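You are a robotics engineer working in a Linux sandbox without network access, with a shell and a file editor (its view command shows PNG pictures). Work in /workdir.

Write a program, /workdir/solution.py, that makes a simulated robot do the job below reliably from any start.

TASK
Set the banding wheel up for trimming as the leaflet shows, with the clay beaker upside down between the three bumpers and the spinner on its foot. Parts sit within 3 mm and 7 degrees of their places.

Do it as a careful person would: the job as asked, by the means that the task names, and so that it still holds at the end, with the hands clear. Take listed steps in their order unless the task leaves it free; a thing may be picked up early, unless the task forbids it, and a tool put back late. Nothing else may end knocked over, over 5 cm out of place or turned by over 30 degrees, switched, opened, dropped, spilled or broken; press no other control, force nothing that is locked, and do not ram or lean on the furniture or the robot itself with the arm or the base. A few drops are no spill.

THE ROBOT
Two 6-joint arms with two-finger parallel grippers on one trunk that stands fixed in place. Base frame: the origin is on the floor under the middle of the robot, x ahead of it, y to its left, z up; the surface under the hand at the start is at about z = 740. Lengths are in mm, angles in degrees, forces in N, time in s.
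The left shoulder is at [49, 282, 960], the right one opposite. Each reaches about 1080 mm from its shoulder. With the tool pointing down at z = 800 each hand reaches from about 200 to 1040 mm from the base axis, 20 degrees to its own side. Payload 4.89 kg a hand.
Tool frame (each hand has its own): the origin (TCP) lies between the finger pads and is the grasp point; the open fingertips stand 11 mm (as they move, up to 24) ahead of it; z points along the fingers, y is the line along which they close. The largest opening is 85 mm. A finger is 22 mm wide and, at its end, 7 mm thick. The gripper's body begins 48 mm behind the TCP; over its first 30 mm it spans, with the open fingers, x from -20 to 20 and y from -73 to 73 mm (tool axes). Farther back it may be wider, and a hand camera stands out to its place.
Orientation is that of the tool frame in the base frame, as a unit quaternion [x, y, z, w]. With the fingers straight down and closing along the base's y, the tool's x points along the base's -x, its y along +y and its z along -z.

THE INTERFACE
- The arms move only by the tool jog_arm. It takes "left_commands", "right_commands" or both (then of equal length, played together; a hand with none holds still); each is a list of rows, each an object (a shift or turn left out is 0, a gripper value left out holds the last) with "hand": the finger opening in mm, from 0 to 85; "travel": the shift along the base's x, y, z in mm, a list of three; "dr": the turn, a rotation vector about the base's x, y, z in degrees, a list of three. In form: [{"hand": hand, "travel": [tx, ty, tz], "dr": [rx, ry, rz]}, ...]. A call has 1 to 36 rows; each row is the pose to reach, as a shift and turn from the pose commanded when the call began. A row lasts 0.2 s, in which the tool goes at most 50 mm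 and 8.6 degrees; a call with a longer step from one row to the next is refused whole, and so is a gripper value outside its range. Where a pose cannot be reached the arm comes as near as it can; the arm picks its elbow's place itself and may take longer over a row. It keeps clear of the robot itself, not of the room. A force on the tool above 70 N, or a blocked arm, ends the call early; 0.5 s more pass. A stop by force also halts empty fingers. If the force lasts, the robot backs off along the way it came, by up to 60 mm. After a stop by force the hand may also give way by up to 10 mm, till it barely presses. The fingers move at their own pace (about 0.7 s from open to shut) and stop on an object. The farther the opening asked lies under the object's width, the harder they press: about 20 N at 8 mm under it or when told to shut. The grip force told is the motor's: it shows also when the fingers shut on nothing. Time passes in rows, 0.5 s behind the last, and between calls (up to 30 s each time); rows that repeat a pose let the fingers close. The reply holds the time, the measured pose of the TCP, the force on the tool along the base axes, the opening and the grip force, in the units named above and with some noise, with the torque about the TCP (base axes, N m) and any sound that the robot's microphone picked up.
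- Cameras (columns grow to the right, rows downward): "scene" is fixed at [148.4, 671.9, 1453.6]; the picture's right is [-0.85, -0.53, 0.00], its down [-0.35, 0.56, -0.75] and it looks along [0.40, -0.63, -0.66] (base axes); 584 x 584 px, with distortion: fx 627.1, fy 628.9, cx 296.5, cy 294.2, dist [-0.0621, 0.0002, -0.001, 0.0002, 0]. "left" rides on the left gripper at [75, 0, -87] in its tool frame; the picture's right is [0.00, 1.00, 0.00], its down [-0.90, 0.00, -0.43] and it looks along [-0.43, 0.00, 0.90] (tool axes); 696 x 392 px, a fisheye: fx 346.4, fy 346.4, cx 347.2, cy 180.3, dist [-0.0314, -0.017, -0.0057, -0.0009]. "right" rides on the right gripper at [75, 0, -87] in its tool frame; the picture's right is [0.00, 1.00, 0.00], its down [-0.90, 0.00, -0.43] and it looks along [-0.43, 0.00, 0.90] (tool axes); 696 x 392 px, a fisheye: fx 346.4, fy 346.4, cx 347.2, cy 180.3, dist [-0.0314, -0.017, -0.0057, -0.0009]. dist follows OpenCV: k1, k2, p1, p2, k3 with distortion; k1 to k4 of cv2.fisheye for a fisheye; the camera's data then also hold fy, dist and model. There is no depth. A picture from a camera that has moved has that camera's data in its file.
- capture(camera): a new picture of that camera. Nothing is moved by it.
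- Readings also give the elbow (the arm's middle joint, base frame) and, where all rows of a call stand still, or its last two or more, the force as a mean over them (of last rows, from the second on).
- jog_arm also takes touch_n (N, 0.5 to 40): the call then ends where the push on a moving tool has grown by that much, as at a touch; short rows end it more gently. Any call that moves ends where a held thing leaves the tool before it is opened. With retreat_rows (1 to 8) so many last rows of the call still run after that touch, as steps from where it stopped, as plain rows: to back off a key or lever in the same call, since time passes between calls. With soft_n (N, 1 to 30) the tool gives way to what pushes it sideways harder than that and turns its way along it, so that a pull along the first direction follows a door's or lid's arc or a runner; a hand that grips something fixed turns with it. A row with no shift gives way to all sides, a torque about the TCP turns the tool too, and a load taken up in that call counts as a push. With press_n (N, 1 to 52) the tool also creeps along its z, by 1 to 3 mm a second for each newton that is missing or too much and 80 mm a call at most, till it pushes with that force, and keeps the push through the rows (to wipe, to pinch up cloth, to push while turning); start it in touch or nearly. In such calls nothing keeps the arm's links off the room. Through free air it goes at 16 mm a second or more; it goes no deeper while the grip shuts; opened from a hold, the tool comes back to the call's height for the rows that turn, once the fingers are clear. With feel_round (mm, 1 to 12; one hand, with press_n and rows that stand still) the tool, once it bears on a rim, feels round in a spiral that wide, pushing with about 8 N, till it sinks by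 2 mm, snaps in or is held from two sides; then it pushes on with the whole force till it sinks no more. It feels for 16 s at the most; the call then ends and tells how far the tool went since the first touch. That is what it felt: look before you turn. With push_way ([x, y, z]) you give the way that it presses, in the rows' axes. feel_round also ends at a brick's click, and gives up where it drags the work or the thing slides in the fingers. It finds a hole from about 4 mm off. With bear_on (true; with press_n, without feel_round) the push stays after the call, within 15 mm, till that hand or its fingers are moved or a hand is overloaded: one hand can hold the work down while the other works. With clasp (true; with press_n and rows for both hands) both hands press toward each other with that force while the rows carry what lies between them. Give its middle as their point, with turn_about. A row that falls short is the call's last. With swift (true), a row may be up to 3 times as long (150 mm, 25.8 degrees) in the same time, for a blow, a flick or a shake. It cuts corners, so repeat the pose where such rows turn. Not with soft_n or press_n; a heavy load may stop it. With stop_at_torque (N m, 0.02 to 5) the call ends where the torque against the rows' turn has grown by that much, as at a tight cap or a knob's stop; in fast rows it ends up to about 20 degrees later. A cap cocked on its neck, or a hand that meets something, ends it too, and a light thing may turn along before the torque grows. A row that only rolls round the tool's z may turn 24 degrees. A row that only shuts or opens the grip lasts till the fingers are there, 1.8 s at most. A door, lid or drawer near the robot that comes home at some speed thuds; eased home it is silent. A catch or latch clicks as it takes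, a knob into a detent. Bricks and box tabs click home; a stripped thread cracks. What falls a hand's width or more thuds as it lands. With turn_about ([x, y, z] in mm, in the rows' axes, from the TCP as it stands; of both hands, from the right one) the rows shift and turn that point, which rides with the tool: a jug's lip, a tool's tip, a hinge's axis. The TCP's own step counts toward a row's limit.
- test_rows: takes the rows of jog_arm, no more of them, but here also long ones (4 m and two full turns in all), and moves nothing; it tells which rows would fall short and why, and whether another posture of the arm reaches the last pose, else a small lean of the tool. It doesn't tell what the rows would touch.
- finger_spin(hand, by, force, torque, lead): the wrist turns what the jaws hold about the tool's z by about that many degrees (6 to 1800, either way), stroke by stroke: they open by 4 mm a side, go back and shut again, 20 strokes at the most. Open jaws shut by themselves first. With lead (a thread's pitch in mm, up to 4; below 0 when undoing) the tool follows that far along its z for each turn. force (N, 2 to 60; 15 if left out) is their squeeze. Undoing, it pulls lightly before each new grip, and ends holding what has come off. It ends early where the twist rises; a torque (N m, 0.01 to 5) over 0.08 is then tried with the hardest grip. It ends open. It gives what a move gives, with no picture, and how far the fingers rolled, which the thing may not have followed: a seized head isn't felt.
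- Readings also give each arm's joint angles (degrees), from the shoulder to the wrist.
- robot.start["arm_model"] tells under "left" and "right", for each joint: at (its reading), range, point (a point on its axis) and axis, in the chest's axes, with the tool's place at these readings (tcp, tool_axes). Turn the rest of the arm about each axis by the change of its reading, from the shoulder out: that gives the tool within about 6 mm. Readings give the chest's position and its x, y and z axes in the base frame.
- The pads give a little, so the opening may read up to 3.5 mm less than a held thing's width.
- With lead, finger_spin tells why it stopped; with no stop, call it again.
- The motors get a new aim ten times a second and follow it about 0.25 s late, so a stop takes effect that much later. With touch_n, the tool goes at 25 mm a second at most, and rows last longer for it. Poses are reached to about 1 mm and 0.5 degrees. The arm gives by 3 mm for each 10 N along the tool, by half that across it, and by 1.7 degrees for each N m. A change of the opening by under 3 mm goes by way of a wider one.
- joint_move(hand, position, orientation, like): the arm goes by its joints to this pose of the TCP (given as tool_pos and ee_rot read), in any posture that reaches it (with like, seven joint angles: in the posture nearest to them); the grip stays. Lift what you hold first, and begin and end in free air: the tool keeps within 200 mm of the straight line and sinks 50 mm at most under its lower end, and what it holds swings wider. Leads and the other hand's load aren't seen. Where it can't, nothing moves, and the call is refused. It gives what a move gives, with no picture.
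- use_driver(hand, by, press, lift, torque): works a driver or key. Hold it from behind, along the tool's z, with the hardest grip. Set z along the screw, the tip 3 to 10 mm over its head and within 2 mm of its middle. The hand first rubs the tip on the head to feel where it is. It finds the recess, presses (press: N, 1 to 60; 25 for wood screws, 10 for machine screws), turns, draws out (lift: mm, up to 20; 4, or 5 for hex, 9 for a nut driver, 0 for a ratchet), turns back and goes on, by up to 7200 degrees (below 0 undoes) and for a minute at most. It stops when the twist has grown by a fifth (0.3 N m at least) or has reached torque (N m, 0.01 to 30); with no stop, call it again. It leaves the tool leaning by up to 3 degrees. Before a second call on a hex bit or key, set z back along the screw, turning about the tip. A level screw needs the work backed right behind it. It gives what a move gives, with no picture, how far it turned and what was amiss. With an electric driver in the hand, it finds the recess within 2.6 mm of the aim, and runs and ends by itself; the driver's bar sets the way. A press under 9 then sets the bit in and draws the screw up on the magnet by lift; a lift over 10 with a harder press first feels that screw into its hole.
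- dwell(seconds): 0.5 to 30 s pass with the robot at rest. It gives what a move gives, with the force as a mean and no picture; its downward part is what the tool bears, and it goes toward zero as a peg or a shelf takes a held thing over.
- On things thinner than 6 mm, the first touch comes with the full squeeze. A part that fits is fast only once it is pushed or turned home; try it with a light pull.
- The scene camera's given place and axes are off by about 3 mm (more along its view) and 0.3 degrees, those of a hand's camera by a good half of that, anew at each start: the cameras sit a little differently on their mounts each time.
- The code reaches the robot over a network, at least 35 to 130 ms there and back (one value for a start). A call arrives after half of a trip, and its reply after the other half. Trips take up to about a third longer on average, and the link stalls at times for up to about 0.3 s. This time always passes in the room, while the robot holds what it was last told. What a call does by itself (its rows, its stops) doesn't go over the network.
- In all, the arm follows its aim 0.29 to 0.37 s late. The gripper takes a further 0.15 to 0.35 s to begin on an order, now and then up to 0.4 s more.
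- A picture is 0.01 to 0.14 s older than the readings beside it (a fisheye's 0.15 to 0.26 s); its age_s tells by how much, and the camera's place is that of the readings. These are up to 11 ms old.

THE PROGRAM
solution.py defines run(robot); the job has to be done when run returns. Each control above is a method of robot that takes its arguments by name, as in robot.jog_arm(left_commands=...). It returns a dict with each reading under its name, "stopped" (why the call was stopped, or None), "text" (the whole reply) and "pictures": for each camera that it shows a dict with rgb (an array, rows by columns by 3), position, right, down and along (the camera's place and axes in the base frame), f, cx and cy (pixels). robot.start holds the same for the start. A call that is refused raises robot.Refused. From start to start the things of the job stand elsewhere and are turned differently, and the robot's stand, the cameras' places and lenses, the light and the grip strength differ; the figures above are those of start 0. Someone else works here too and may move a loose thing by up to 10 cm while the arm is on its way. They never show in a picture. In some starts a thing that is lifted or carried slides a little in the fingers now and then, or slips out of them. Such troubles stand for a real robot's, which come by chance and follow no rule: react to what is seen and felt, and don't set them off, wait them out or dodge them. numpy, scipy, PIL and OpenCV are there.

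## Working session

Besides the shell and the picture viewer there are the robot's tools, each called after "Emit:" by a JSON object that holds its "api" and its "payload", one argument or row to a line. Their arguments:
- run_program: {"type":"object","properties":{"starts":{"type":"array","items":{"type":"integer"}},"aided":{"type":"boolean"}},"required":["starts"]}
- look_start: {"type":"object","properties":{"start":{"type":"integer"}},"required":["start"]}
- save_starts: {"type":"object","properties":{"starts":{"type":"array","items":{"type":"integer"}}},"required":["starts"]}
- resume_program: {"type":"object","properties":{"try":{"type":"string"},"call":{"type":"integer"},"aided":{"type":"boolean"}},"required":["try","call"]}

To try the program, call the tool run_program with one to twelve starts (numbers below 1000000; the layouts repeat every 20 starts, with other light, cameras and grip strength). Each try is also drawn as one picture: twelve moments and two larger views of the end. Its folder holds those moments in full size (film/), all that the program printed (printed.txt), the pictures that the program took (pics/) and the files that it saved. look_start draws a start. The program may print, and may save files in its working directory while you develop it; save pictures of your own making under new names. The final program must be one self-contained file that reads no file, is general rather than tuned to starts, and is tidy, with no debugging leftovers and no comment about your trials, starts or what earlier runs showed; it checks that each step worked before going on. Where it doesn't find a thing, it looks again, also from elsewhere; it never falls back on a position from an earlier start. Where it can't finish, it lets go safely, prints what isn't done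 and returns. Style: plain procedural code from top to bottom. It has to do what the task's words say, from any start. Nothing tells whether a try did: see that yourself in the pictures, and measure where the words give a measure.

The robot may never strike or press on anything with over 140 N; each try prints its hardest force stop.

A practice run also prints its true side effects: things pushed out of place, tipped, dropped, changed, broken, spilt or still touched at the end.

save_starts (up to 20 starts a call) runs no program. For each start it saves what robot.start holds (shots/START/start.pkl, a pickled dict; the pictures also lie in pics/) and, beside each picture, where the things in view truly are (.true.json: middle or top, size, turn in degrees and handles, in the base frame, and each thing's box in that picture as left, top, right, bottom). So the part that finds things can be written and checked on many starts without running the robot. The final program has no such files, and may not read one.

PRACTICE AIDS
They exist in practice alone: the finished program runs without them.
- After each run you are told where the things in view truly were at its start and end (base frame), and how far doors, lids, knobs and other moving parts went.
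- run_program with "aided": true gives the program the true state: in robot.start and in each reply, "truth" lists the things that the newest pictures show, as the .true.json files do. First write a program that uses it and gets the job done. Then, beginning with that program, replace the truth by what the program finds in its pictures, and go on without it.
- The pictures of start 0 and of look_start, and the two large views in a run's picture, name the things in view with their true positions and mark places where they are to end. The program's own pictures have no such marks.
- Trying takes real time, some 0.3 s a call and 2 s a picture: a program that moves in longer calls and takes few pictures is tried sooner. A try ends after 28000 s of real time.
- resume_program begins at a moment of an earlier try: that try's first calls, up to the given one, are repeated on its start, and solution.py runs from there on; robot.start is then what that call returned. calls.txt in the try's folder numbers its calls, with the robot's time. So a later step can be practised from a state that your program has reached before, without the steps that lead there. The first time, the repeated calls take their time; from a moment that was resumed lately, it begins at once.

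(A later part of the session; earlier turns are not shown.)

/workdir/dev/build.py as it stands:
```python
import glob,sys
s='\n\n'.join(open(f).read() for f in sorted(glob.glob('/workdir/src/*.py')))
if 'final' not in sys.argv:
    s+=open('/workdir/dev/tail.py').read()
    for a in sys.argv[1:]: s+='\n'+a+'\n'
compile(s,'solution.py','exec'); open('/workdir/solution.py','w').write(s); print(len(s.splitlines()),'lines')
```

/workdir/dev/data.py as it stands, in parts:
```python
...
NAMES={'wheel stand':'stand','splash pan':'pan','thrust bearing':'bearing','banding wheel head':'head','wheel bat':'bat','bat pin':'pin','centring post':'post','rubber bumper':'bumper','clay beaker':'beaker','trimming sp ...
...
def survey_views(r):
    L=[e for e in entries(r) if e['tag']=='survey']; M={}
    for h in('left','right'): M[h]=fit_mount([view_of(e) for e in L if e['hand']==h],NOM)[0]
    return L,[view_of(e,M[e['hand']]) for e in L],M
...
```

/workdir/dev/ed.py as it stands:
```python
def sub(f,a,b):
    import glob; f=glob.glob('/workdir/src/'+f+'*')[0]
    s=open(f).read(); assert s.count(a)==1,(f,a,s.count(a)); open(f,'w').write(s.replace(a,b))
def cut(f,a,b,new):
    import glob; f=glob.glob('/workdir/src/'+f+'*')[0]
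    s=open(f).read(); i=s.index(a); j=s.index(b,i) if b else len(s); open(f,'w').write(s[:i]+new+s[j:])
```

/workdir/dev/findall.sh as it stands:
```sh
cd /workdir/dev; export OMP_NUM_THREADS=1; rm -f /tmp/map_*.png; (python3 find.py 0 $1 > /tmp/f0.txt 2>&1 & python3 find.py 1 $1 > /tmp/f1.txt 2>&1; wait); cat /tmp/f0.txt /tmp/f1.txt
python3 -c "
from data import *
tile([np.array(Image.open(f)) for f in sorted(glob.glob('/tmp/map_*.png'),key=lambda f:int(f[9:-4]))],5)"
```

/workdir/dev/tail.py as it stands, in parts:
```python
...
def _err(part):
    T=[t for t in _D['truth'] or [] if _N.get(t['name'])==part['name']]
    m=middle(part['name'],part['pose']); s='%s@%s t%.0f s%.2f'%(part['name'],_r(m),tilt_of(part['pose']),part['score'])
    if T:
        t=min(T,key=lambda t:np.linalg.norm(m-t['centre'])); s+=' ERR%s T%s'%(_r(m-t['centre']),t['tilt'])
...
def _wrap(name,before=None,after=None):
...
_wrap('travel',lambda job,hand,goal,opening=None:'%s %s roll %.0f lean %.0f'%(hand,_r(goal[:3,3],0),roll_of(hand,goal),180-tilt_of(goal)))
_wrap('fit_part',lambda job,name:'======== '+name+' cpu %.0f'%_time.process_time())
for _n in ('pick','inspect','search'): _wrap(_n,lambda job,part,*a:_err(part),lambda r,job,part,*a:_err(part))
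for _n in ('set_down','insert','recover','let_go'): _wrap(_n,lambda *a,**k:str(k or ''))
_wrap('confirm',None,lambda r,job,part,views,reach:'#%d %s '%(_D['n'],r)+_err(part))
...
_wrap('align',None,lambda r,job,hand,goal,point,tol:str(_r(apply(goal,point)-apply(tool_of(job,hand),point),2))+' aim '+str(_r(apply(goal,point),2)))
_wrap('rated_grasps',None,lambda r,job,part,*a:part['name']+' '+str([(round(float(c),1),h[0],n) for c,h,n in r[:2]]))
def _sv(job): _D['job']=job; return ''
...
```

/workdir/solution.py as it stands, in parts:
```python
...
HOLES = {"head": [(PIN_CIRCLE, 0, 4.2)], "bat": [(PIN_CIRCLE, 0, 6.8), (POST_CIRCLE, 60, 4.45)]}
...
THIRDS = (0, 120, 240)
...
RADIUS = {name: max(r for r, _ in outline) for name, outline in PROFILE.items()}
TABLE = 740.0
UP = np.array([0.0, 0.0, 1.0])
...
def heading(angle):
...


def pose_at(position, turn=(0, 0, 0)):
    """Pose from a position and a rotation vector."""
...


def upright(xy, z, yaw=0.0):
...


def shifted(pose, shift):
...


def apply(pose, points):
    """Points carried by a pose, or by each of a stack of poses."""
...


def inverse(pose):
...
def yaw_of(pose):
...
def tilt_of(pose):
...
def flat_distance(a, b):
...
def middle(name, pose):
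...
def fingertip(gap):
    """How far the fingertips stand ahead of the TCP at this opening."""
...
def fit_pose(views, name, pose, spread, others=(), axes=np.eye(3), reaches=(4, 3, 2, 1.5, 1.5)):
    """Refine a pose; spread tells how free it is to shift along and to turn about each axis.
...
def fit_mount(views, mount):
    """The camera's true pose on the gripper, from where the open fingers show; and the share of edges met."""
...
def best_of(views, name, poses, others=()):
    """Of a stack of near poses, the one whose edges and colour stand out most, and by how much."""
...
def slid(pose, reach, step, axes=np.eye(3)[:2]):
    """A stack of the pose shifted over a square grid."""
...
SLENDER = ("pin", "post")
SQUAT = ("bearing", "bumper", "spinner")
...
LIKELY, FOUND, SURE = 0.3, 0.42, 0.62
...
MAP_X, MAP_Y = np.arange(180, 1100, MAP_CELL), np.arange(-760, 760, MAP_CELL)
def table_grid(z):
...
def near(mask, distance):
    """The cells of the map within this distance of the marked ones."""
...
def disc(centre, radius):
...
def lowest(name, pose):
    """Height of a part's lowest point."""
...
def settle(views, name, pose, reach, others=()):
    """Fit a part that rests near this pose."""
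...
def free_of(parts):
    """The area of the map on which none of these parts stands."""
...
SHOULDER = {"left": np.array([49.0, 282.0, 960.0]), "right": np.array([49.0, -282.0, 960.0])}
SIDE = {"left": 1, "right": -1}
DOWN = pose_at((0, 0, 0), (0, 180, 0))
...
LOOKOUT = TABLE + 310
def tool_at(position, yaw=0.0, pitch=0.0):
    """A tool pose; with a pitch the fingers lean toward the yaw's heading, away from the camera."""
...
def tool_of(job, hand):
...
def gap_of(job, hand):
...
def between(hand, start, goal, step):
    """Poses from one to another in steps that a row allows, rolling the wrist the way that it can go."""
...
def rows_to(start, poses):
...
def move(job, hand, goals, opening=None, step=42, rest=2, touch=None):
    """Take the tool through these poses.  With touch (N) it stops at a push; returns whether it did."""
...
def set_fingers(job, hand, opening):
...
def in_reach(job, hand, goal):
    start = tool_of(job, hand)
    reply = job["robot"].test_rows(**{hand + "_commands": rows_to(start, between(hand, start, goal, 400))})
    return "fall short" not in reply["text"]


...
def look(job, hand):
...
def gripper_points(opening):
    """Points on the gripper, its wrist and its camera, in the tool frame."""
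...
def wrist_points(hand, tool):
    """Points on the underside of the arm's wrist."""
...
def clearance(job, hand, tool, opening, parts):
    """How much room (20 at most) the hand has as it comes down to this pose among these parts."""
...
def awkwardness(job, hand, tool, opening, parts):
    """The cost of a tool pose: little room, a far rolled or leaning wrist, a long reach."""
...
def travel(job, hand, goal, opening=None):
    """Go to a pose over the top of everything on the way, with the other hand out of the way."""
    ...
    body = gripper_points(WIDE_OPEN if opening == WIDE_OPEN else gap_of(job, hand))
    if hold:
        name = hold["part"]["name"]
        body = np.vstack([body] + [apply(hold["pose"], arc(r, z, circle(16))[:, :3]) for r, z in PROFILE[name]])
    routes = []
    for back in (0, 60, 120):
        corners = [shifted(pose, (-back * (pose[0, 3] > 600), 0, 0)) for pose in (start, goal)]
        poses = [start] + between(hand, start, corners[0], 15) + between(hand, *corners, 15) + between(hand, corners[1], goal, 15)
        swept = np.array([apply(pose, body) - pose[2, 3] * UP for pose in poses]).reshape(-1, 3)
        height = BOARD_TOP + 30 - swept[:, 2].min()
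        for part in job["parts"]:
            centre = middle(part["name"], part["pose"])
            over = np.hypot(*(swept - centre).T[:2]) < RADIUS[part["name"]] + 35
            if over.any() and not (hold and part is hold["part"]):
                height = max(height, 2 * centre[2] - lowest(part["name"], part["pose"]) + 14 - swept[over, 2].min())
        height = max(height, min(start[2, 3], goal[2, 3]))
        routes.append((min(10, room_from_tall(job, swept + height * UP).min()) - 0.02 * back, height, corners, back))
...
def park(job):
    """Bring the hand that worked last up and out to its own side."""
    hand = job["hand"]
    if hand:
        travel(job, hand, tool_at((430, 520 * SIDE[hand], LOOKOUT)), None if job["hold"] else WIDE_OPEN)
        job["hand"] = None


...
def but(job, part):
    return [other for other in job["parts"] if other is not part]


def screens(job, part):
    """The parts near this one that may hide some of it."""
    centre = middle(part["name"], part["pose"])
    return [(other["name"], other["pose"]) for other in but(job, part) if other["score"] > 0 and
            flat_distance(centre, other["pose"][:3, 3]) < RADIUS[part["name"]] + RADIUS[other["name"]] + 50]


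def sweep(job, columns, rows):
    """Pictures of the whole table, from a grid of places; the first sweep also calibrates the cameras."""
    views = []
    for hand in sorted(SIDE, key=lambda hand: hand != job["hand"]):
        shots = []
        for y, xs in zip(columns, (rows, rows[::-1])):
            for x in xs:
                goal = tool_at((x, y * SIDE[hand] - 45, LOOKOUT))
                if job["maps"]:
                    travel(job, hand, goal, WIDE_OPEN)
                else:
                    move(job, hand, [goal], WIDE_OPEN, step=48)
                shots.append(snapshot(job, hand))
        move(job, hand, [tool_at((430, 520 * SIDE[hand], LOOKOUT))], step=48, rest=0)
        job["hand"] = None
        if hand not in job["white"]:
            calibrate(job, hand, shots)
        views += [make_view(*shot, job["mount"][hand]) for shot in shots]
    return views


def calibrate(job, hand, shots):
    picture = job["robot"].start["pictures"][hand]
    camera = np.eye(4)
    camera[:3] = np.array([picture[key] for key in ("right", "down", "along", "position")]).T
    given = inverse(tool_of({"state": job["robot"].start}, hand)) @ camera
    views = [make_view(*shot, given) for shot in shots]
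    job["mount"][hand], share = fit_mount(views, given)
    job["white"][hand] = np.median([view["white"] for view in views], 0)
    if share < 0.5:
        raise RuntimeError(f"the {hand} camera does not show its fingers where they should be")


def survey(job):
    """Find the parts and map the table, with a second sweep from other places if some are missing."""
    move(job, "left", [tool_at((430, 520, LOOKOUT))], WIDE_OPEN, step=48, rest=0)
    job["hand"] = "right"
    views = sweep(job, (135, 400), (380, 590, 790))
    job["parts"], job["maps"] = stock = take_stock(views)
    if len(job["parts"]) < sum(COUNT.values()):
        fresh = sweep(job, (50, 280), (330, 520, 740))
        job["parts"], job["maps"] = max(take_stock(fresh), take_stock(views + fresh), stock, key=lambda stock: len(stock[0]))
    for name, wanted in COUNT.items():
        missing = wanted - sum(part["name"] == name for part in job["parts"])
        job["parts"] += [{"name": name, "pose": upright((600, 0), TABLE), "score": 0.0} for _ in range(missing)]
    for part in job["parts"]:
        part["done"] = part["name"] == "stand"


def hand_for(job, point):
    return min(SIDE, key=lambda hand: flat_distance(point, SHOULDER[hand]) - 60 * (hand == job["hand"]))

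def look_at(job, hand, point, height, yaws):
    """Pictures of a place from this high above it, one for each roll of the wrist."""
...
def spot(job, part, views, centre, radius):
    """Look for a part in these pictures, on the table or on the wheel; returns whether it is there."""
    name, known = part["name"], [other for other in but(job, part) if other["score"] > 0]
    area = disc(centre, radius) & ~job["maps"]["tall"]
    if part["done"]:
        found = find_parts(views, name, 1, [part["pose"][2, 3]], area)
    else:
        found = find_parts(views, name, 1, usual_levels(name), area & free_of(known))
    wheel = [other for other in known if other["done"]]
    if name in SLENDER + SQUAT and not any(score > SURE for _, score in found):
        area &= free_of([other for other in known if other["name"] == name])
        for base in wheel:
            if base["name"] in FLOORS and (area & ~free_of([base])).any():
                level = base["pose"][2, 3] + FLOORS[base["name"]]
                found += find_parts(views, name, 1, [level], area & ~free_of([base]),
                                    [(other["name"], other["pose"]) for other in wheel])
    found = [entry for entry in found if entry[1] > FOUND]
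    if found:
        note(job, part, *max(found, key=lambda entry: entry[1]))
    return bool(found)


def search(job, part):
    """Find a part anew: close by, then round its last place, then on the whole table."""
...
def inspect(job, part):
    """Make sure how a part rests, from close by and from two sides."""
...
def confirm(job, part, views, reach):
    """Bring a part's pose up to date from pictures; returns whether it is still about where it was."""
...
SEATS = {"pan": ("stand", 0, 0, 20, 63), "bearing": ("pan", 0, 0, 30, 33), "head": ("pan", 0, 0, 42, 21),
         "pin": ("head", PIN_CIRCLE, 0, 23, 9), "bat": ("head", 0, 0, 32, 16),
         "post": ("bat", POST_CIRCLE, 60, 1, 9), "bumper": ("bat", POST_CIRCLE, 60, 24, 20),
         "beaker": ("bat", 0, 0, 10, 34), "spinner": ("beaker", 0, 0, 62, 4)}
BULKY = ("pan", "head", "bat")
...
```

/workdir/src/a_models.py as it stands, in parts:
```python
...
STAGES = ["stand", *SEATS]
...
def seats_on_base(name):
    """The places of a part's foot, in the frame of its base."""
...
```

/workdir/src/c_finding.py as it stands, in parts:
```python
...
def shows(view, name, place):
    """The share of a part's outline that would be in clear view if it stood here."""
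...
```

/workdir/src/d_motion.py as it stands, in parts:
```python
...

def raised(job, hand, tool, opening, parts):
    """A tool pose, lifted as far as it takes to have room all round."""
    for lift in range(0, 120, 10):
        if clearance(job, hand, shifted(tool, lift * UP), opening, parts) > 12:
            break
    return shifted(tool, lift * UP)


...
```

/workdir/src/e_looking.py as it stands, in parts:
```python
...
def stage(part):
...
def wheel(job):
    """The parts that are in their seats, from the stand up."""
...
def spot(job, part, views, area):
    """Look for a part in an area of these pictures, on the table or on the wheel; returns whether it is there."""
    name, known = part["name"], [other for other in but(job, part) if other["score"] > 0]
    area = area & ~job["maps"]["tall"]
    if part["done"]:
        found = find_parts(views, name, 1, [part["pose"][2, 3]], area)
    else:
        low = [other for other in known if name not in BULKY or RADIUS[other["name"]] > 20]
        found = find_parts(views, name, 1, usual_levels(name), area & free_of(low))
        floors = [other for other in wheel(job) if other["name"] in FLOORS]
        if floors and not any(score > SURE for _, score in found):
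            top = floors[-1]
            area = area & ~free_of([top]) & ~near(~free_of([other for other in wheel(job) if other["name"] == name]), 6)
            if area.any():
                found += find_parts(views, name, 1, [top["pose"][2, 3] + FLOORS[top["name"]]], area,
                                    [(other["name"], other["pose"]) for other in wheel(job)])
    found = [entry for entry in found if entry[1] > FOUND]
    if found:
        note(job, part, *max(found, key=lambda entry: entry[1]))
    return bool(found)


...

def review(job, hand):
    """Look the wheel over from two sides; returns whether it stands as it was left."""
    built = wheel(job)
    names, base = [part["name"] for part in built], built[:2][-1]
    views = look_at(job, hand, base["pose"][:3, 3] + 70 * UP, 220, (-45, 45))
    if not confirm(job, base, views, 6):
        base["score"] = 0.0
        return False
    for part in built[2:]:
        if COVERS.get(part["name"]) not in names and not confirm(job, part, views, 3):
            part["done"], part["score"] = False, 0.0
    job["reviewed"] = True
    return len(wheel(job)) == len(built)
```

```bash
cd /workdir && cat > src/f_handling.py <<'EOF'
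# ---------------------------------------------------------------- picking up

# How a part is gripped from above: (width between the pads, opening, fingertips above its foot).
GRIP = {"pan": (43, 62, 11), "bearing": (32, 50, 3), "head": (53.5, 60, 20), "pin": (12, 30, 12),
        "bat": (59.5, 77, 1), "post": (14, 32, 12), "bumper": (28, 46, 3), "beaker": (56, 76, 42),
        "spinner": (31, 48, 5.5)}
# Where the bulky parts are gripped: (distance from the axis, its angle to the closing line's normal, yaws).
HANDLES = {"pan": (0, 0, range(0, 180, 15)), "head": (11.5, 0, THIRDS), "bat": (47.7, 90, range(0, 360, 15))}


def with_corner_at(point, yaw, pitch, width):
    """The tool pose in which the lowest edge of the shut fingertips lies at this point."""
    tool = tool_at(point, yaw, pitch)
    return shifted(tool, -tool[:3, :3] @ (11 * np.sign(pitch), 0, fingertip(width)))


def is_upright(part):
    return part["name"] in BULKY or tilt_of(part["pose"]) < 10


def grasps(part, tipping):
    """Tool poses in which a part may be gripped as it rests; with tipping, so that it can be stood up."""
    name, pose = part["name"], part["pose"]
    width, _, rise = GRIP[name]
    tilt, footward = tilt_of(pose), np.degrees(np.arctan2(-pose[1, 2], -pose[0, 2]))
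    if name in BULKY:
        distance, angle, yaws = HANDLES[name]
        return [pose @ with_corner_at(distance * heading(yaw) + rise * UP, yaw + angle + flip, 0, width)
                for yaw in yaws for flip in (0, 180)]
    if is_upright(part):
        return [with_corner_at(pose[:3, 3] + rise * UP - 4 * np.sign(pitch) * heading(yaw), yaw, pitch, width)
                for yaw in range(0, 360, 15) for pitch in (0, -20)]
    floor = lowest(name, pose) + 1.5
    if tipping and tilt > 58:
        # The hand leans one way now and the other way once the part stands; the camera's side may sink less.
        options = []
        for side, final_lean in ((1, 55), (-1, 35)):
            point = apply(pose, (0, 0, 3 + 15 * (name == "beaker") + 22 * np.sin(np.radians(final_lean))))
            across = np.sin(np.radians(tilt)) * UP + np.cos(np.radians(tilt)) * heading(footward)
            point = point - across * min(14, (point[2] - floor) / across[2])
            options.append(with_corner_at(point, footward + 90 - 90 * side, side * (tilt - final_lean), width))
        return options
    point = apply(pose, (0, 0, 16)) if name in SLENDER else middle(name, pose)
    heights = [max(point[2] - max(6, RADIUS[name] / 2), floor)] + [point[2] - 0.2] * (name in SQUAT)
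    return [with_corner_at((*point[:2], z), footward + flip, 0, width)
            for z in heights for flip in ((0,) if tipping and tilt > 36 else (0, 180))]


def rated_grasps(job, part, tipping, parts):
    """(cost, hand, number in the list of grasps) for the grasps that have room, the best first."""
    opening = GRIP[part["name"]][1]
    rated = []
    for hand in SIDE:
        detour = 0.03 * max(0, -SIDE[hand] * part["pose"][1, 3]) + 4 * (hand != job["hand"])
        for number, tool in enumerate(grasps(part, tipping)):
            rated.append((awkwardness(job, hand, tool, opening, parts) + detour, hand, number))
    return sorted(entry for entry in rated if entry[0] < np.inf)


def grip_cost(job, part, tipping, parts):
    return min(rated_grasps(job, part, tipping, parts), default=(np.inf,))[0]


def nearest(poses, pose):
    return min(poses, key=lambda other: np.linalg.norm((other - pose) * (100, 100, 100, 1)))


def align(job, hand, goal, point, tolerance):
    """Shift the tool until a point of it lies, seen from above, where it does in the goal pose.

    The arm ignores shifts under a millimetre, so each is made on the way up and down again.
    """
    for _ in range(3):
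        tool = tool_of(job, hand)
        miss = apply(goal, point) - apply(tool, point)
        if np.hypot(*miss[:2]) < tolerance and abs(miss[2]) < 1.2:
            break
        move(job, hand, [shifted(tool, miss + 3 * UP), shifted(tool, miss)], rest=1)


def lose(part, reason):
    """Give up what is known of a part's pose, and with it the step in hand."""
    part["score"] = 0.0
    raise RuntimeError(reason)


def pick(job, part, tipping=False):
    """Grip a part and lift it clear."""
    name, options = part["name"], grasps(part, tipping)
    width, opening, _ = GRIP[name]
    for _, hand, number in rated_grasps(job, part, tipping, but(job, part))[:6]:
        grasp = options[number]
        if in_reach(job, hand, grasp):
            break
    else:
        lose(part, f"the {name} is out of the fingers' reach")
    top = 2 * middle(name, part["pose"])[2] - lowest(name, part["pose"])
    lift = top + 18 - apply(grasp, gripper_points(opening))[:, 2].min()
    way = part["pose"][:3, 2] if name in BULKY else UP
    travel(job, hand, raised(job, hand, shifted(grasp, lift * way), opening, but(job, part), 3), opening)
    for reach in (9, 3):
        if not confirm(job, part, [look(job, hand)], reach):
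            lose(part, f"the {name} is not where it was")
        before, grasp = grasp, nearest(grasps(part, tipping), grasp)
        hover = shifted(grasp, lift * way)
        if np.linalg.norm((hover - tool_of(job, hand)) * (50, 50, 50, 1)) < 2.5:
            break
        move(job, hand, [hover], step=12)
    if move(job, hand, [grasp], step=5, touch=6) and tool_of(job, hand)[2, 3] > grasp[2, 3] + 2.5:
        lose(part, f"the fingers met something on their way down to the {name}")
    if confirm(job, part, [look(job, hand)], 2):
        grasp = nearest(grasps(part, tipping), grasp)
    align(job, hand, grasp, (0, 0, 20), 1.0)
    set_fingers(job, hand, width - 8 if name == "beaker" else 0)
    if not width - 4 < gap_of(job, hand) < width + 3:
        set_fingers(job, hand, opening)
        lose(part, f"the fingers did not close on the {name}")
    held = inverse(tool_of(job, hand)) @ part["pose"]
    if name != "bat":
        held = shifted(held, (0, -middle(name, held)[1], 0))
    job["hold"], part["done"] = {"hand": hand, "part": part, "pose": held, "gap": gap_of(job, hand)}, False
    move(job, hand, [shifted(tool_of(job, hand), 24 * way)], step=8, rest=0)
    track(job, look(job, hand))


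def track(job, view):
    """Bring the held part's pose in the fingers up to date from a picture."""
    hold, tool = job["hold"], view["tool"]
    part, axes = hold["part"], view["tool"][:3, :3]
    name, pose = part["name"], tool @ hold["pose"]
    spin = 1 if name in HOLES else 0
    best, best_score = fit_pose([view], name, pose, (0.5, 0.5, 0.1, 0.3, 0.5, spin), axes=axes)
    if best_score < (0.22 if name in SLENDER else FOUND):
        tried, handicap = [], 0.1
        for pitch in range(-30, 31, 6):
            turned = tool @ pose_at((0, 0, 18), (0, pitch, 0)) @ pose_at((0, 0, -18)) @ hold["pose"]
            tried.append(best_of([view], name, slid(turned, 9, 1, axes.T[[0, 2]] * ((0.5,), (1,)))))
        for start, _ in sorted(tried, key=lambda entry: -entry[1])[:3]:
            pose, score = fit_pose([view], name, start, (1, 0.5, 2, 1, 4, 2 * spin), axes=axes)
            if score > best_score + handicap:
                best, best_score, handicap = pose, score, 0
    part["pose"], part["score"] = best, max(best_score, 0.01)
    hold["pose"] = inverse(tool) @ part["pose"]


# ---------------------------------------------------------------- putting down

def seat_cost(job, seat):
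    """How awkward it is for the hand to bring what it holds into this pose."""
    hold = job["hold"]
    part = hold["part"]
    return awkwardness(job, hold["hand"], seat @ inverse(hold["pose"]), GRIP[part["name"]][1], but(job, part))


def open_spots(job, part, hand, margin):
    """Some places on the bare table with this much room round the part, near it and farther off."""
    name = part["name"]
    area = ~near(~job["maps"]["bare"] | ~free_of(but(job, part)), RADIUS[name] + margin)
    area &= ~disc(wheel(job)[0]["pose"][:3, 3], RADIUS["pan"] + RADIUS[name] + 55)
    area &= (job["maps"]["from tall"] > RADIUS[name] + 60) & (MAP_X[:, None] > 300)
    area &= disc(SHOULDER[hand], 800) & ~disc(SHOULDER[hand], 300)
    places = table_grid(TABLE)[::10, ::10][area[::10, ::10]]
    places = places[np.linalg.norm(places - part["pose"][:3, 3], axis=1).argsort()]
    return [places[i] for i in (0, 3, 8, 16, 30, 50, 80, 120, 180) if i < len(places)]


def let_go(job):
    """Open the fingers and draw them straight up."""
    hold, job["hold"] = job["hold"], None
    hand, part = hold["hand"], hold["part"]
    tool = tool_of(job, hand)
    part["pose"] = tool @ hold["pose"]
    set_fingers(job, hand, GRIP[part["name"]][1])
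    move(job, hand, [shifted(tool, 20 * UP)], step=7, rest=0)
    move(job, hand, [shifted(tool, 55 * UP)], opening=GRIP[part["name"]][1])


def table_seat(job):
    """A free spot of the table for the held part: upright if the grip allows, else lying handy for tipping up."""
    hold = job["hold"]
    part, options = hold["part"], []
    name, lying = part["name"], tilt_of(DOWN @ hold["pose"]) > 61
    for margin in (60, 40, 22, 8):
        for place in open_spots(job, part, hold["hand"], margin):
            for yaw in range(0, 360, 30):
                seat = upright(place, TABLE, yaw)
                if lying:
                    seat = tool_at((0, 0, 0), yaw) @ hold["pose"]
                    seat = shifted(seat, place - (*middle(name, seat)[:2], lowest(name, seat)))
                cost = seat_cost(job, seat) + 0.02 * flat_distance(place, part["pose"][:3, 3])
                if lying and cost < np.inf:
                    flat = pose_at((0, 0, 0), 90 * heading(np.degrees(np.arctan2(seat[0, 2], -seat[1, 2]))))
                    flat = shifted(flat, place - (*middle(name, flat)[:2], -RADIUS[name]))
                    cost += 2 * grip_cost(job, {"name": name, "pose": flat}, True, but(job, part))
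                options.append((cost, seat))
        cost, seat = min(options, key=lambda entry: entry[0], default=(np.inf, None))
        if cost < np.inf and in_reach(job, hold["hand"], seat @ inverse(hold["pose"])):
            return seat
    raise RuntimeError(f"there is no free spot for the {name}")


def set_down(job):
    """Put the held part on the table."""
    hold, seat = job["hold"], table_seat(job)
    hand, part = hold["hand"], hold["part"]
    travel(job, hand, shifted(seat @ inverse(hold["pose"]), 25 * UP))
    track(job, look(job, hand))
    tool = seat @ inverse(hold["pose"])
    move(job, hand, [shifted(tool, 12 * UP)], step=8, rest=1)
    if not move(job, hand, [shifted(tool, -16 * UP)], step=1.5, touch=2.5):
        raise RuntimeError(f"the {part['name']} did not reach the table")
    let_go(job)
    part["pose"] = seat
    if not (is_upright(part) and confirm(job, part, [look(job, hand)], 5)):
        inspect(job, part)


# ---------------------------------------------------------------- building up the wheel

def insert(job):
    """Bring the held part into its seat; it is let go only once it has sunk in."""
    hold = job["hold"]
    hand, part = hold["hand"], hold["part"]
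    name = part["name"]
    base, depth = mounted(job, SEATS[name][0])[0], SEATS[name][4]
    seat = min(free_seats(job, name), key=lambda seat: seat_cost(job, seat))
    if seat_cost(job, seat) == np.inf:
        raise RuntimeError(f"there is no room to seat the {name} in this grip")
    travel(job, hand, shifted(seat, (depth + 16) * UP) @ inverse(hold["pose"]))
    for attempt in range(5):
        view = look(job, hand)
        track(job, view)
        if name not in BULKY and not confirm(job, base, [view], 3):
            raise RuntimeError(f"the {base['name']} is not where it was")
        seat = nearest(free_seats(job, name), seat)
        feeler = (0.7 if name in SLENDER else 1.3) * (attempt > 1) * heading(120 * attempt)
        aim = shifted(seat, feeler + (depth + 3) * UP) @ inverse(hold["pose"])
        if move(job, hand, [aim], step=5, touch=8):
            raise RuntimeError(f"the {name} met something above its seat")
        align(job, hand, aim, hold["pose"][:3, 3], 0.5)
        for force in (4, 10):
            tool = tool_of(job, hand)
            above = (tool @ hold["pose"])[2, 3] - seat[2, 3]
            move(job, hand, [shifted(tool, -(above + 5) * UP)], step=2.5, touch=force)
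            above = (tool_of(job, hand) @ hold["pose"])[2, 3] - seat[2, 3]
            if above < 1.5 or above > depth - 0.8:
                break
        if -2.5 < above < 1.5:
            let_go(job)
            part["pose"] = seat
            return
        move(job, hand, [shifted(tool_of(job, hand), (depth + 16 - above) * UP)], step=8)
    raise RuntimeError(f"the {name} does not go into its seat")


def fit_part(job, part):
    """One step of the leaflet: fetch a part, seat it and see that it sits there."""
    pick(job, part)
    insert(job)
    name, seat, hand = part["name"], part["pose"], job["hand"]
    seen = confirm(job, part, [look(job, hand)], 2)
    seen = seen or confirm(job, part, look_at(job, hand, middle(name, seat), 150 + RADIUS[name], (-45, 45)), 2)
    if not seen or flat_distance(part["pose"][:3, 3], seat[:3, 3]) > 3.5:
        lose(part, f"the {name} does not show in its seat")
    part["done"] = True


def relocate(job, part):
    """Move a part to a free spot of the table, and stand it up on the way if there is room for that."""
    tipping = not is_upright(part) and grip_cost(job, part, True, but(job, part)) < 42
    pick(job, part, tipping)
    set_down(job)


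def room_from_wheel(job, part):
    centre = middle(part["name"], part["pose"])
    return flat_distance(centre, wheel(job)[0]["pose"][:3, 3]) - RADIUS["pan"] - RADIUS[part["name"]]


def crowds_wheel(job, part):
    """Whether a loose part is where the wheel is going to grow, or would be hard to grip beside it."""
    room = room_from_wheel(job, part)
    if not 3 < room < 70:
        return room <= 3
    coming = [{"name": name, "pose": shifted(wheel(job)[0]["pose"], rise * UP)}
              for name, rise in (("pan", 20), ("head", 62), ("bat", 94)) if STAGES.index(name) < stage(part)]
    now, then = [grip_cost(job, part, False, but(job, part) + more) for more in ([], coming)]
    return then > max(now + 3, 20)


def take_down(job):
    """Take the wheel apart from the top, up to the next bulky part, to get at what has fallen in."""
    for part in wheel(job)[:0:-1]:
        relocate(job, part)
        if part["name"] in BULKY:
            break


def make_room(job, part):
    """Move away what keeps the fingers from a part."""
    if grip_cost(job, part, False, wheel(job)) < np.inf:
        relocate(job, min((other for other in but(job, part) if not other["done"]), key=lambda other: flat_distance(
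            middle(other["name"], other["pose"]), middle(part["name"], part["pose"])) - RADIUS[other["name"]]))
    elif room_from_wheel(job, part) < 70 and len(wheel(job)) > 1:
        take_down(job)
    else:
        lose(part, f"there is no room to grip the {part['name']}")


def next_step(job):
    """Do what is most pressing; returns False once the wheel is complete and has been looked over."""
    built, waiting = wheel(job), loose(job)
    lost = [part for part in built[:2] + waiting if part["score"] == 0]
    if not job["reviewed"] and not (lost and lost[0]["done"]):
        review(job, hand_for(job, (waiting or built)[0]["pose"][:3, 3]))
    elif lost:
        if not search(job, lost[0]):
            if lost[0]["done"] or len(built) == 1:
                raise RuntimeError(f"the {lost[0]['name']} is not to be found")
            take_down(job)
    elif not waiting:
        return False
    elif stage(built[-1]) > stage(waiting[0]):
        relocate(job, built[-1])
    else:
        due = [part for part in waiting if part["name"] == waiting[0]["name"]]
        astray = [part for part in waiting if not is_upright(part) or stage(part) > stage(due[0]) and crowds_wheel(job, part)]
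        part = min(astray or due, key=lambda part: (room_from_wheel(job, part) > 3,
                                                    hand_for(job, part["pose"][:3, 3]) != job["hand"],
                                                    room_from_wheel(job, part)))
        if grip_cost(job, part, False, but(job, part)) == np.inf:
            make_room(job, part)
        elif astray:
            relocate(job, part)
        else:
            fit_part(job, part)
        job["reviewed"] = bool(loose(job)) and loose(job)[0]["name"] not in BULKY
    return True


def recover(job):
    """After a mishap: lift the hand clear, and put down what it holds."""
    hand = job["hand"]
    if hand:
        tool = tool_of(job, hand)
        if not job["hold"] and gap_of(job, hand) < 25:
            set_fingers(job, hand, 30)
        move(job, hand, [shifted(tool, np.clip(TABLE + 200 - tool[2, 3], 1, 70) * UP)], step=12)
    if job["hold"]:
        set_down(job)


def run(robot):
    job = {"robot": robot, "state": robot.start, "mount": {}, "white": {}, "maps": None, "parts": [],
           "hand": None, "hold": None, "reviewed": False, "setbacks": 0}
    upset, complete, most_built = False, False, 0
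    for _ in range(150):
        try:
            if upset:
                recover(job)
                upset = False
            if complete or job["setbacks"] > 10:
                park(job)
                break
            if job["parts"]:
                complete = not next_step(job)
            else:
                survey(job)
        except (RuntimeError, robot.Refused) as trouble:
            print("Setback:", trouble)
            upset, job["reviewed"], job["setbacks"] = True, False, job["setbacks"] + 1
        if len(wheel(job)) > most_built:
            most_built, job["setbacks"] = len(wheel(job)), 0
    missing = [part["name"] for part in loose(job)]
    print("The wheel is set up." if complete else "Not done: " + (", ".join(missing) or "the final check"))
EOF
cd dev && python3 - <<'EOF'
from ed import *
sub('e_','''    return [other for other in job["parts"] if other is not part]''','''    """The other parts, as far as their places are known."""
    return [other for other in job["parts"] if other is not part and other["score"] > 0]''')
sub('e_','''def screens(job, part):''','''def loose(job):
    """The parts that are not in their seats, in the order of the leaflet."""
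    return sorted((part for part in job["parts"] if not part["done"]), key=stage)


def mounted(job, name):
    return [part for part in wheel(job) if part["name"] == name]


def free_seats(job, name):
    """The poses that a part of this kind may take on the wheel."""
    seats = []
    for base in mounted(job, SEATS[name][0]):
        for foot in apply(base["pose"], seats_on_base(name)):
            if all(flat_distance(foot, other["pose"][:3, 3]) > 20 for other in mounted(job, name)):
                yaws = THIRDS if name == "bat" else range(0, 360, 15)
                seats += [upright(foot, foot[2], yaw_of(base["pose"]) + yaw) for yaw in yaws]
    return seats


def screens(job, part):''')
sub('e_','''for other in but(job, part) if other["score"] > 0 and
            flat_distance''','''for other in but(job, part)
            if flat_distance''')
sub('e_','''    name, known = part["name"], [other for other in but(job, part) if other["score"] > 0]
    area = area & ~job["maps"]["tall"]''','''    name, area = part["name"], area & ~job["maps"]["tall"]''')
sub('e_','''for other in known if name''','''for other in but(job, part) if name''')
sub('e_','''    job["mount"][hand], share = fit_mount(views, given)
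    job["white"][hand] = np.median([view["white"] for view in views], 0)
    if share < 0.5:
        raise RuntimeError(f"the {hand} camera does not show its fingers where they should be")
''','''    fitted, share = fit_mount(views, given)
    job["mount"][hand] = fitted if share > 0.5 else given
    job["white"][hand] = np.median([view["white"] for view in views], 0)
''')
sub('e_','''        part["done"] = part["name"] == "stand"
''','''        part["done"] = part["name"] == "stand"
    for part in but(job, None):
        if part["score"] < SURE or tilt_of(part["pose"]) > 1:
            inspect(job, part)
''')
sub('e_','''                goal = tool_at((x, y * SIDE[hand] - 45, LOOKOUT))''','''                goal = tool_at((x, y * SIDE[hand] - 45, LOOKOUT), 25 * np.sin(job["setbacks"]))''')
cut('e_','def review(job, hand):',None,'''def review(job, hand):
    """Look the wheel over from two sides: what has left its seat is lost, and what was lost may sit in one."""
    built = wheel(job)
    names, base = [part["name"] for part in built], built[:2][-1]
    views = look_at(job, hand, base["pose"][:3, 3] + 70 * UP, 220, (-45, 45))
    if not confirm(job, base, views, 6):
        base["score"] = 0.0
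        return
    for part in built[2:]:
        if COVERS.get(part["name"]) not in names and not confirm(job, part, views, 3):
            part["done"], part["score"] = False, 0.0
    for part in loose(job):
        if part["score"] == 0 and part["name"] == loose(job)[0]["name"]:
            for seat in {tuple(seat[:3, 3]): seat for seat in free_seats(job, part["name"])}.values():
                pose, score = settle(views, part["name"], seat, 1, screens(job, dict(part, pose=seat)))
                if score > SURE and flat_distance(pose[:3, 3], seat[:3, 3]) < 2.5:
                    part.update(pose=pose, score=score, done=True)
                    break
    job["reviewed"] = True
''')
sub('d_','''def raised(job, hand, tool, opening, parts):
    """A tool pose, lifted as far as it takes to have room all round."""
    for lift in range(0, 120, 10):
        if clearance(job, hand, shifted(tool, lift * UP), opening, parts) > 12:''','''def raised(job, hand, tool, opening, parts, room=12):
    """A tool pose, lifted as far as it takes to have room all round."""
    for lift in range(0, 120, 10):
        if clearance(job, hand, shifted(tool, lift * UP), opening, parts) > room:''')
sub('d_','''    start = tool_of(job, hand)
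    reply = job["robot"].test_rows(**{hand + "_commands": rows_to(start, between(hand, start, goal, 400))})
    return''','''    start = tool_of(job, hand)
    above = between(hand, start, shifted(goal, max(0, start[2, 3] - goal[2, 3]) * UP), 400)[::-6][::-1]
    reply = job["robot"].test_rows(**{hand + "_commands": rows_to(start, above + [goal])})
    return''')
sub('d_','''        swept = np.array([apply(pose, body) - pose[2, 3] * UP for pose in poses]).reshape(-1, 3)''','''        swept = np.vstack([np.vstack([apply(pose, body), wrist_points(hand, pose)]) - pose[2, 3] * UP for pose in poses])''')
sub('d_','''    if hand:
        travel(job, hand, tool_at((430''','''    if hand and job["maps"]:
        travel(job, hand, tool_at((430''')
sub('f_','''        before, grasp = grasp, nearest(''','''        grasp = nearest(''')
s=open('/workdir/dev/tail.py').read()
s=s.replace("""_wrap('fit_part',lambda job,name:'======== '+name+' cpu %.0f'%_time.process_time())""","""for _n in ('fit_part','relocate','make_room'): _wrap(_n,lambda job,part:'======== '+part['name']+' cpu %.0f'%_time.process_time())""")
s=s.replace("('set_down','insert','recover','let_go')","('set_down','insert','recover','let_go','take_down','review','sweep')")
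s=s.replace("lambda r,job,part,*a:_err(part))\nfor","lambda r,job,part,*a:str(r or '')+' '+_err(part))\nfor")
s=s.replace("""_wrap('rated_grasps',None,lambda r,job,part,*a:part['name']+' '+str([(round(float(c),1),h[0],n) for c,h,n in r[:2]]))""","""_wrap('rated_grasps',None,lambda r,job,part,t,*a:'score' in part and part['name']+' tip=%s '%t+str([(round(float(c),1),h[0],n) for c,h,n in r[:2]]))
_wrap('in_reach',None,lambda r,*a:'' if r else 'NO')""")
open('/workdir/dev/tail.py','w').write(s)
EOF
cd .. && python3 dev/build.py; python3 -m pyflakes solution.py 2>&1 | head
```

```text
1555 lines
python3.13: No module named pyflakes
```

```bash
cd /workdir && time bash dev/findall.sh
```

```text
_start2 17s  stan:80, pan:72, head:83, bat:83, beak:80, spin:85, bump:95,92,79, pin:90,84,80, post:88,87,84, bear:66,
_start7 24s  stan:68, pan:67, head:78, bat:80, beak:48(d5 t0/0), spin:85, bump:91,87,73, pin:91,89,85, post:87,86,81, bear:63(d160 t54/49),
_start0 20s  stan:71, pan:64, head:85, bat:79, beak:66, spin:86, bump:94,92,90, pin:85,81,74, post:80,75,74, bear:80,
start15 16s  stan:75, pan:78, head:78, bat:83, beak:71, spin:80, bump:92,84,81, pin:88,83,82, post:88,87,85, bear:69,
start17 14s  stan:75, pan:71, head:79, bat:84, beak:62, spin:81, bump:89,84,84, pin:88,87,87, post:85,85,85, bear:82,
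start19 26s  stan:71, pan:65, head:77, bat:77, beak:70, spin:48, bump:80,77,74, pin:82,82,74, post:78,67,63, bear:62,
_start6 21s  stan:79, pan:62, head:67, bat:82, beak:64, spin:80, bump:93,91,89, pin:84,83,77, post:87,81,32(d404 t89/0), bear:77,
_start4 17s  stan:79, pan:76, head:87, bat:89, beak:79, spin:87, bump:95,94,93, pin:94,92,89, post:90,87,83, bear:76,
_start5 16s  stan:81, pan:73, head:84, bat:85, beak:77, spin:88, bump:92,91,91, pin:84,82,80, post:89,88,85, bear:83,
_start8 21s  stan:74, pan:72, head:86, bat:82, beak:70, spin:83, bump:87,84,80, pin:83,74,71, post:86,83,80, bear:53,
start14 15s  stan:82, pan:72, head:85, bat:89, beak:79, spin:81, bump:91,88,85, pin:90,86,84, post:90,89,89, bear:80,
start16 17s  stan:43, pan:78, head:86, bat:88, beak:70, spin:89, bump:90,90,89, pin:87,86,83, post:87,85,40, bear:71,
start18 19s  stan:79, pan:61, head:77, bat:86, beak:70, spin:83, bump:92,90,90, pin:81,81,80, post:85,80,78, bear:74,
_start3 16s  stan:77, pan:74, head:85, bat:88, beak:72, spin:85, bump:94,93,90, pin:91,88,82, post:88,83,37(d607 t89/0), bear:72,
_start9 14s  stan:75, pan:79, head:85, bat:88, beak:77, spin:79(d0 t9/0), bump:93,90,89, pin:88,88,87, post:91,89,87, bear:70,
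real	2m47.774s
user	4m39.404s
sys	0m1.237s
```

```bash
cd /workdir && python3 dev/build.py && cd dev && cat > t.py <<'EOF'
from data import *
for r,name in (('010_start6','post'),('010_start3','post'),('009_start7','bearing'),('010_start16','post')):
    L,V,M=survey_views('/workdir/runs/'+r); V=V[:12]; L=L[:12]
    T={}
    for e in L:
        for t in e['truth']:
            if NAMES.get(t['name'])==name: T[tuple(t['centre'])]=t
    print(r,[(c,t['tilt'],t['yaw'],sum(shows(v,name,np.array(c))>0.4 for v in V)) for c,t in T.items()])
    print([np.round(e['pos']).tolist() for e in L])
EOF
python3 t.py
```

```text
1555 lines
010_start6 [((692.0, -87.0, 761.0), 0, -42.0, 5), ((752.0, -221.0, 761.0), 0, 16.0, 4), ((842.0, -379.0, 761.0), 0, -94.0, 2)]
[[446.0, -446.0, 1036.0], [731.0, -454.0, 1035.0], [722.0, -180.0, 1036.0], [449.0, -179.0, 1032.0], [448.0, 338.0, 1038.0], [728.0, 345.0, 1034.0], [725.0, 77.0, 1035.0], [447.0, 81.0, 1034.0]]
010_start3 [((866.0, -361.0, 761.0), 0, 149.0, 2), ((799.0, -44.0, 761.0), 0, -158.0, 4), ((835.0, -142.0, 761.0), 0, -172.0, 3)]
[[446.0, -449.0, 1035.0], [726.0, -452.0, 1034.0], [727.0, -180.0, 1037.0], [449.0, -179.0, 1033.0], [446.0, 339.0, 1036.0], [727.0, 342.0, 1034.0], [727.0, 76.0, 1034.0], [445.0, 80.0, 1037.0]]
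009_start7 [((805.0, -157.0, 756.0), 49, 145.0, 4)]
[[446.0, -452.0, 1038.0], [726.0, -448.0, 1034.0], [726.0, -181.0, 1032.0], [447.0, -180.0, 1035.0], [445.0, 340.0, 1035.0], [727.0, 340.0, 1033.0], [727.0, 82.0, 1038.0], [445.0, 81.0, 1034.0]]
010_start16 [((747.0, -289.0, 761.0), 0, 165.0, 5), ((753.0, -366.0, 761.0), 0, -6.0, 3), ((927.0, -230.0, 761.0), 0, -174.0, 2)]
[[446.0, -450.0, 1035.0], [725.0, -449.0, 1034.0], [728.0, -180.0, 1034.0], [445.0, -180.0, 1038.0], [444.0, 344.0, 1035.0], [730.0, 336.0, 1034.0], [723.0, 79.0, 1032.0], [447.0, 80.0, 1036.0]]
```

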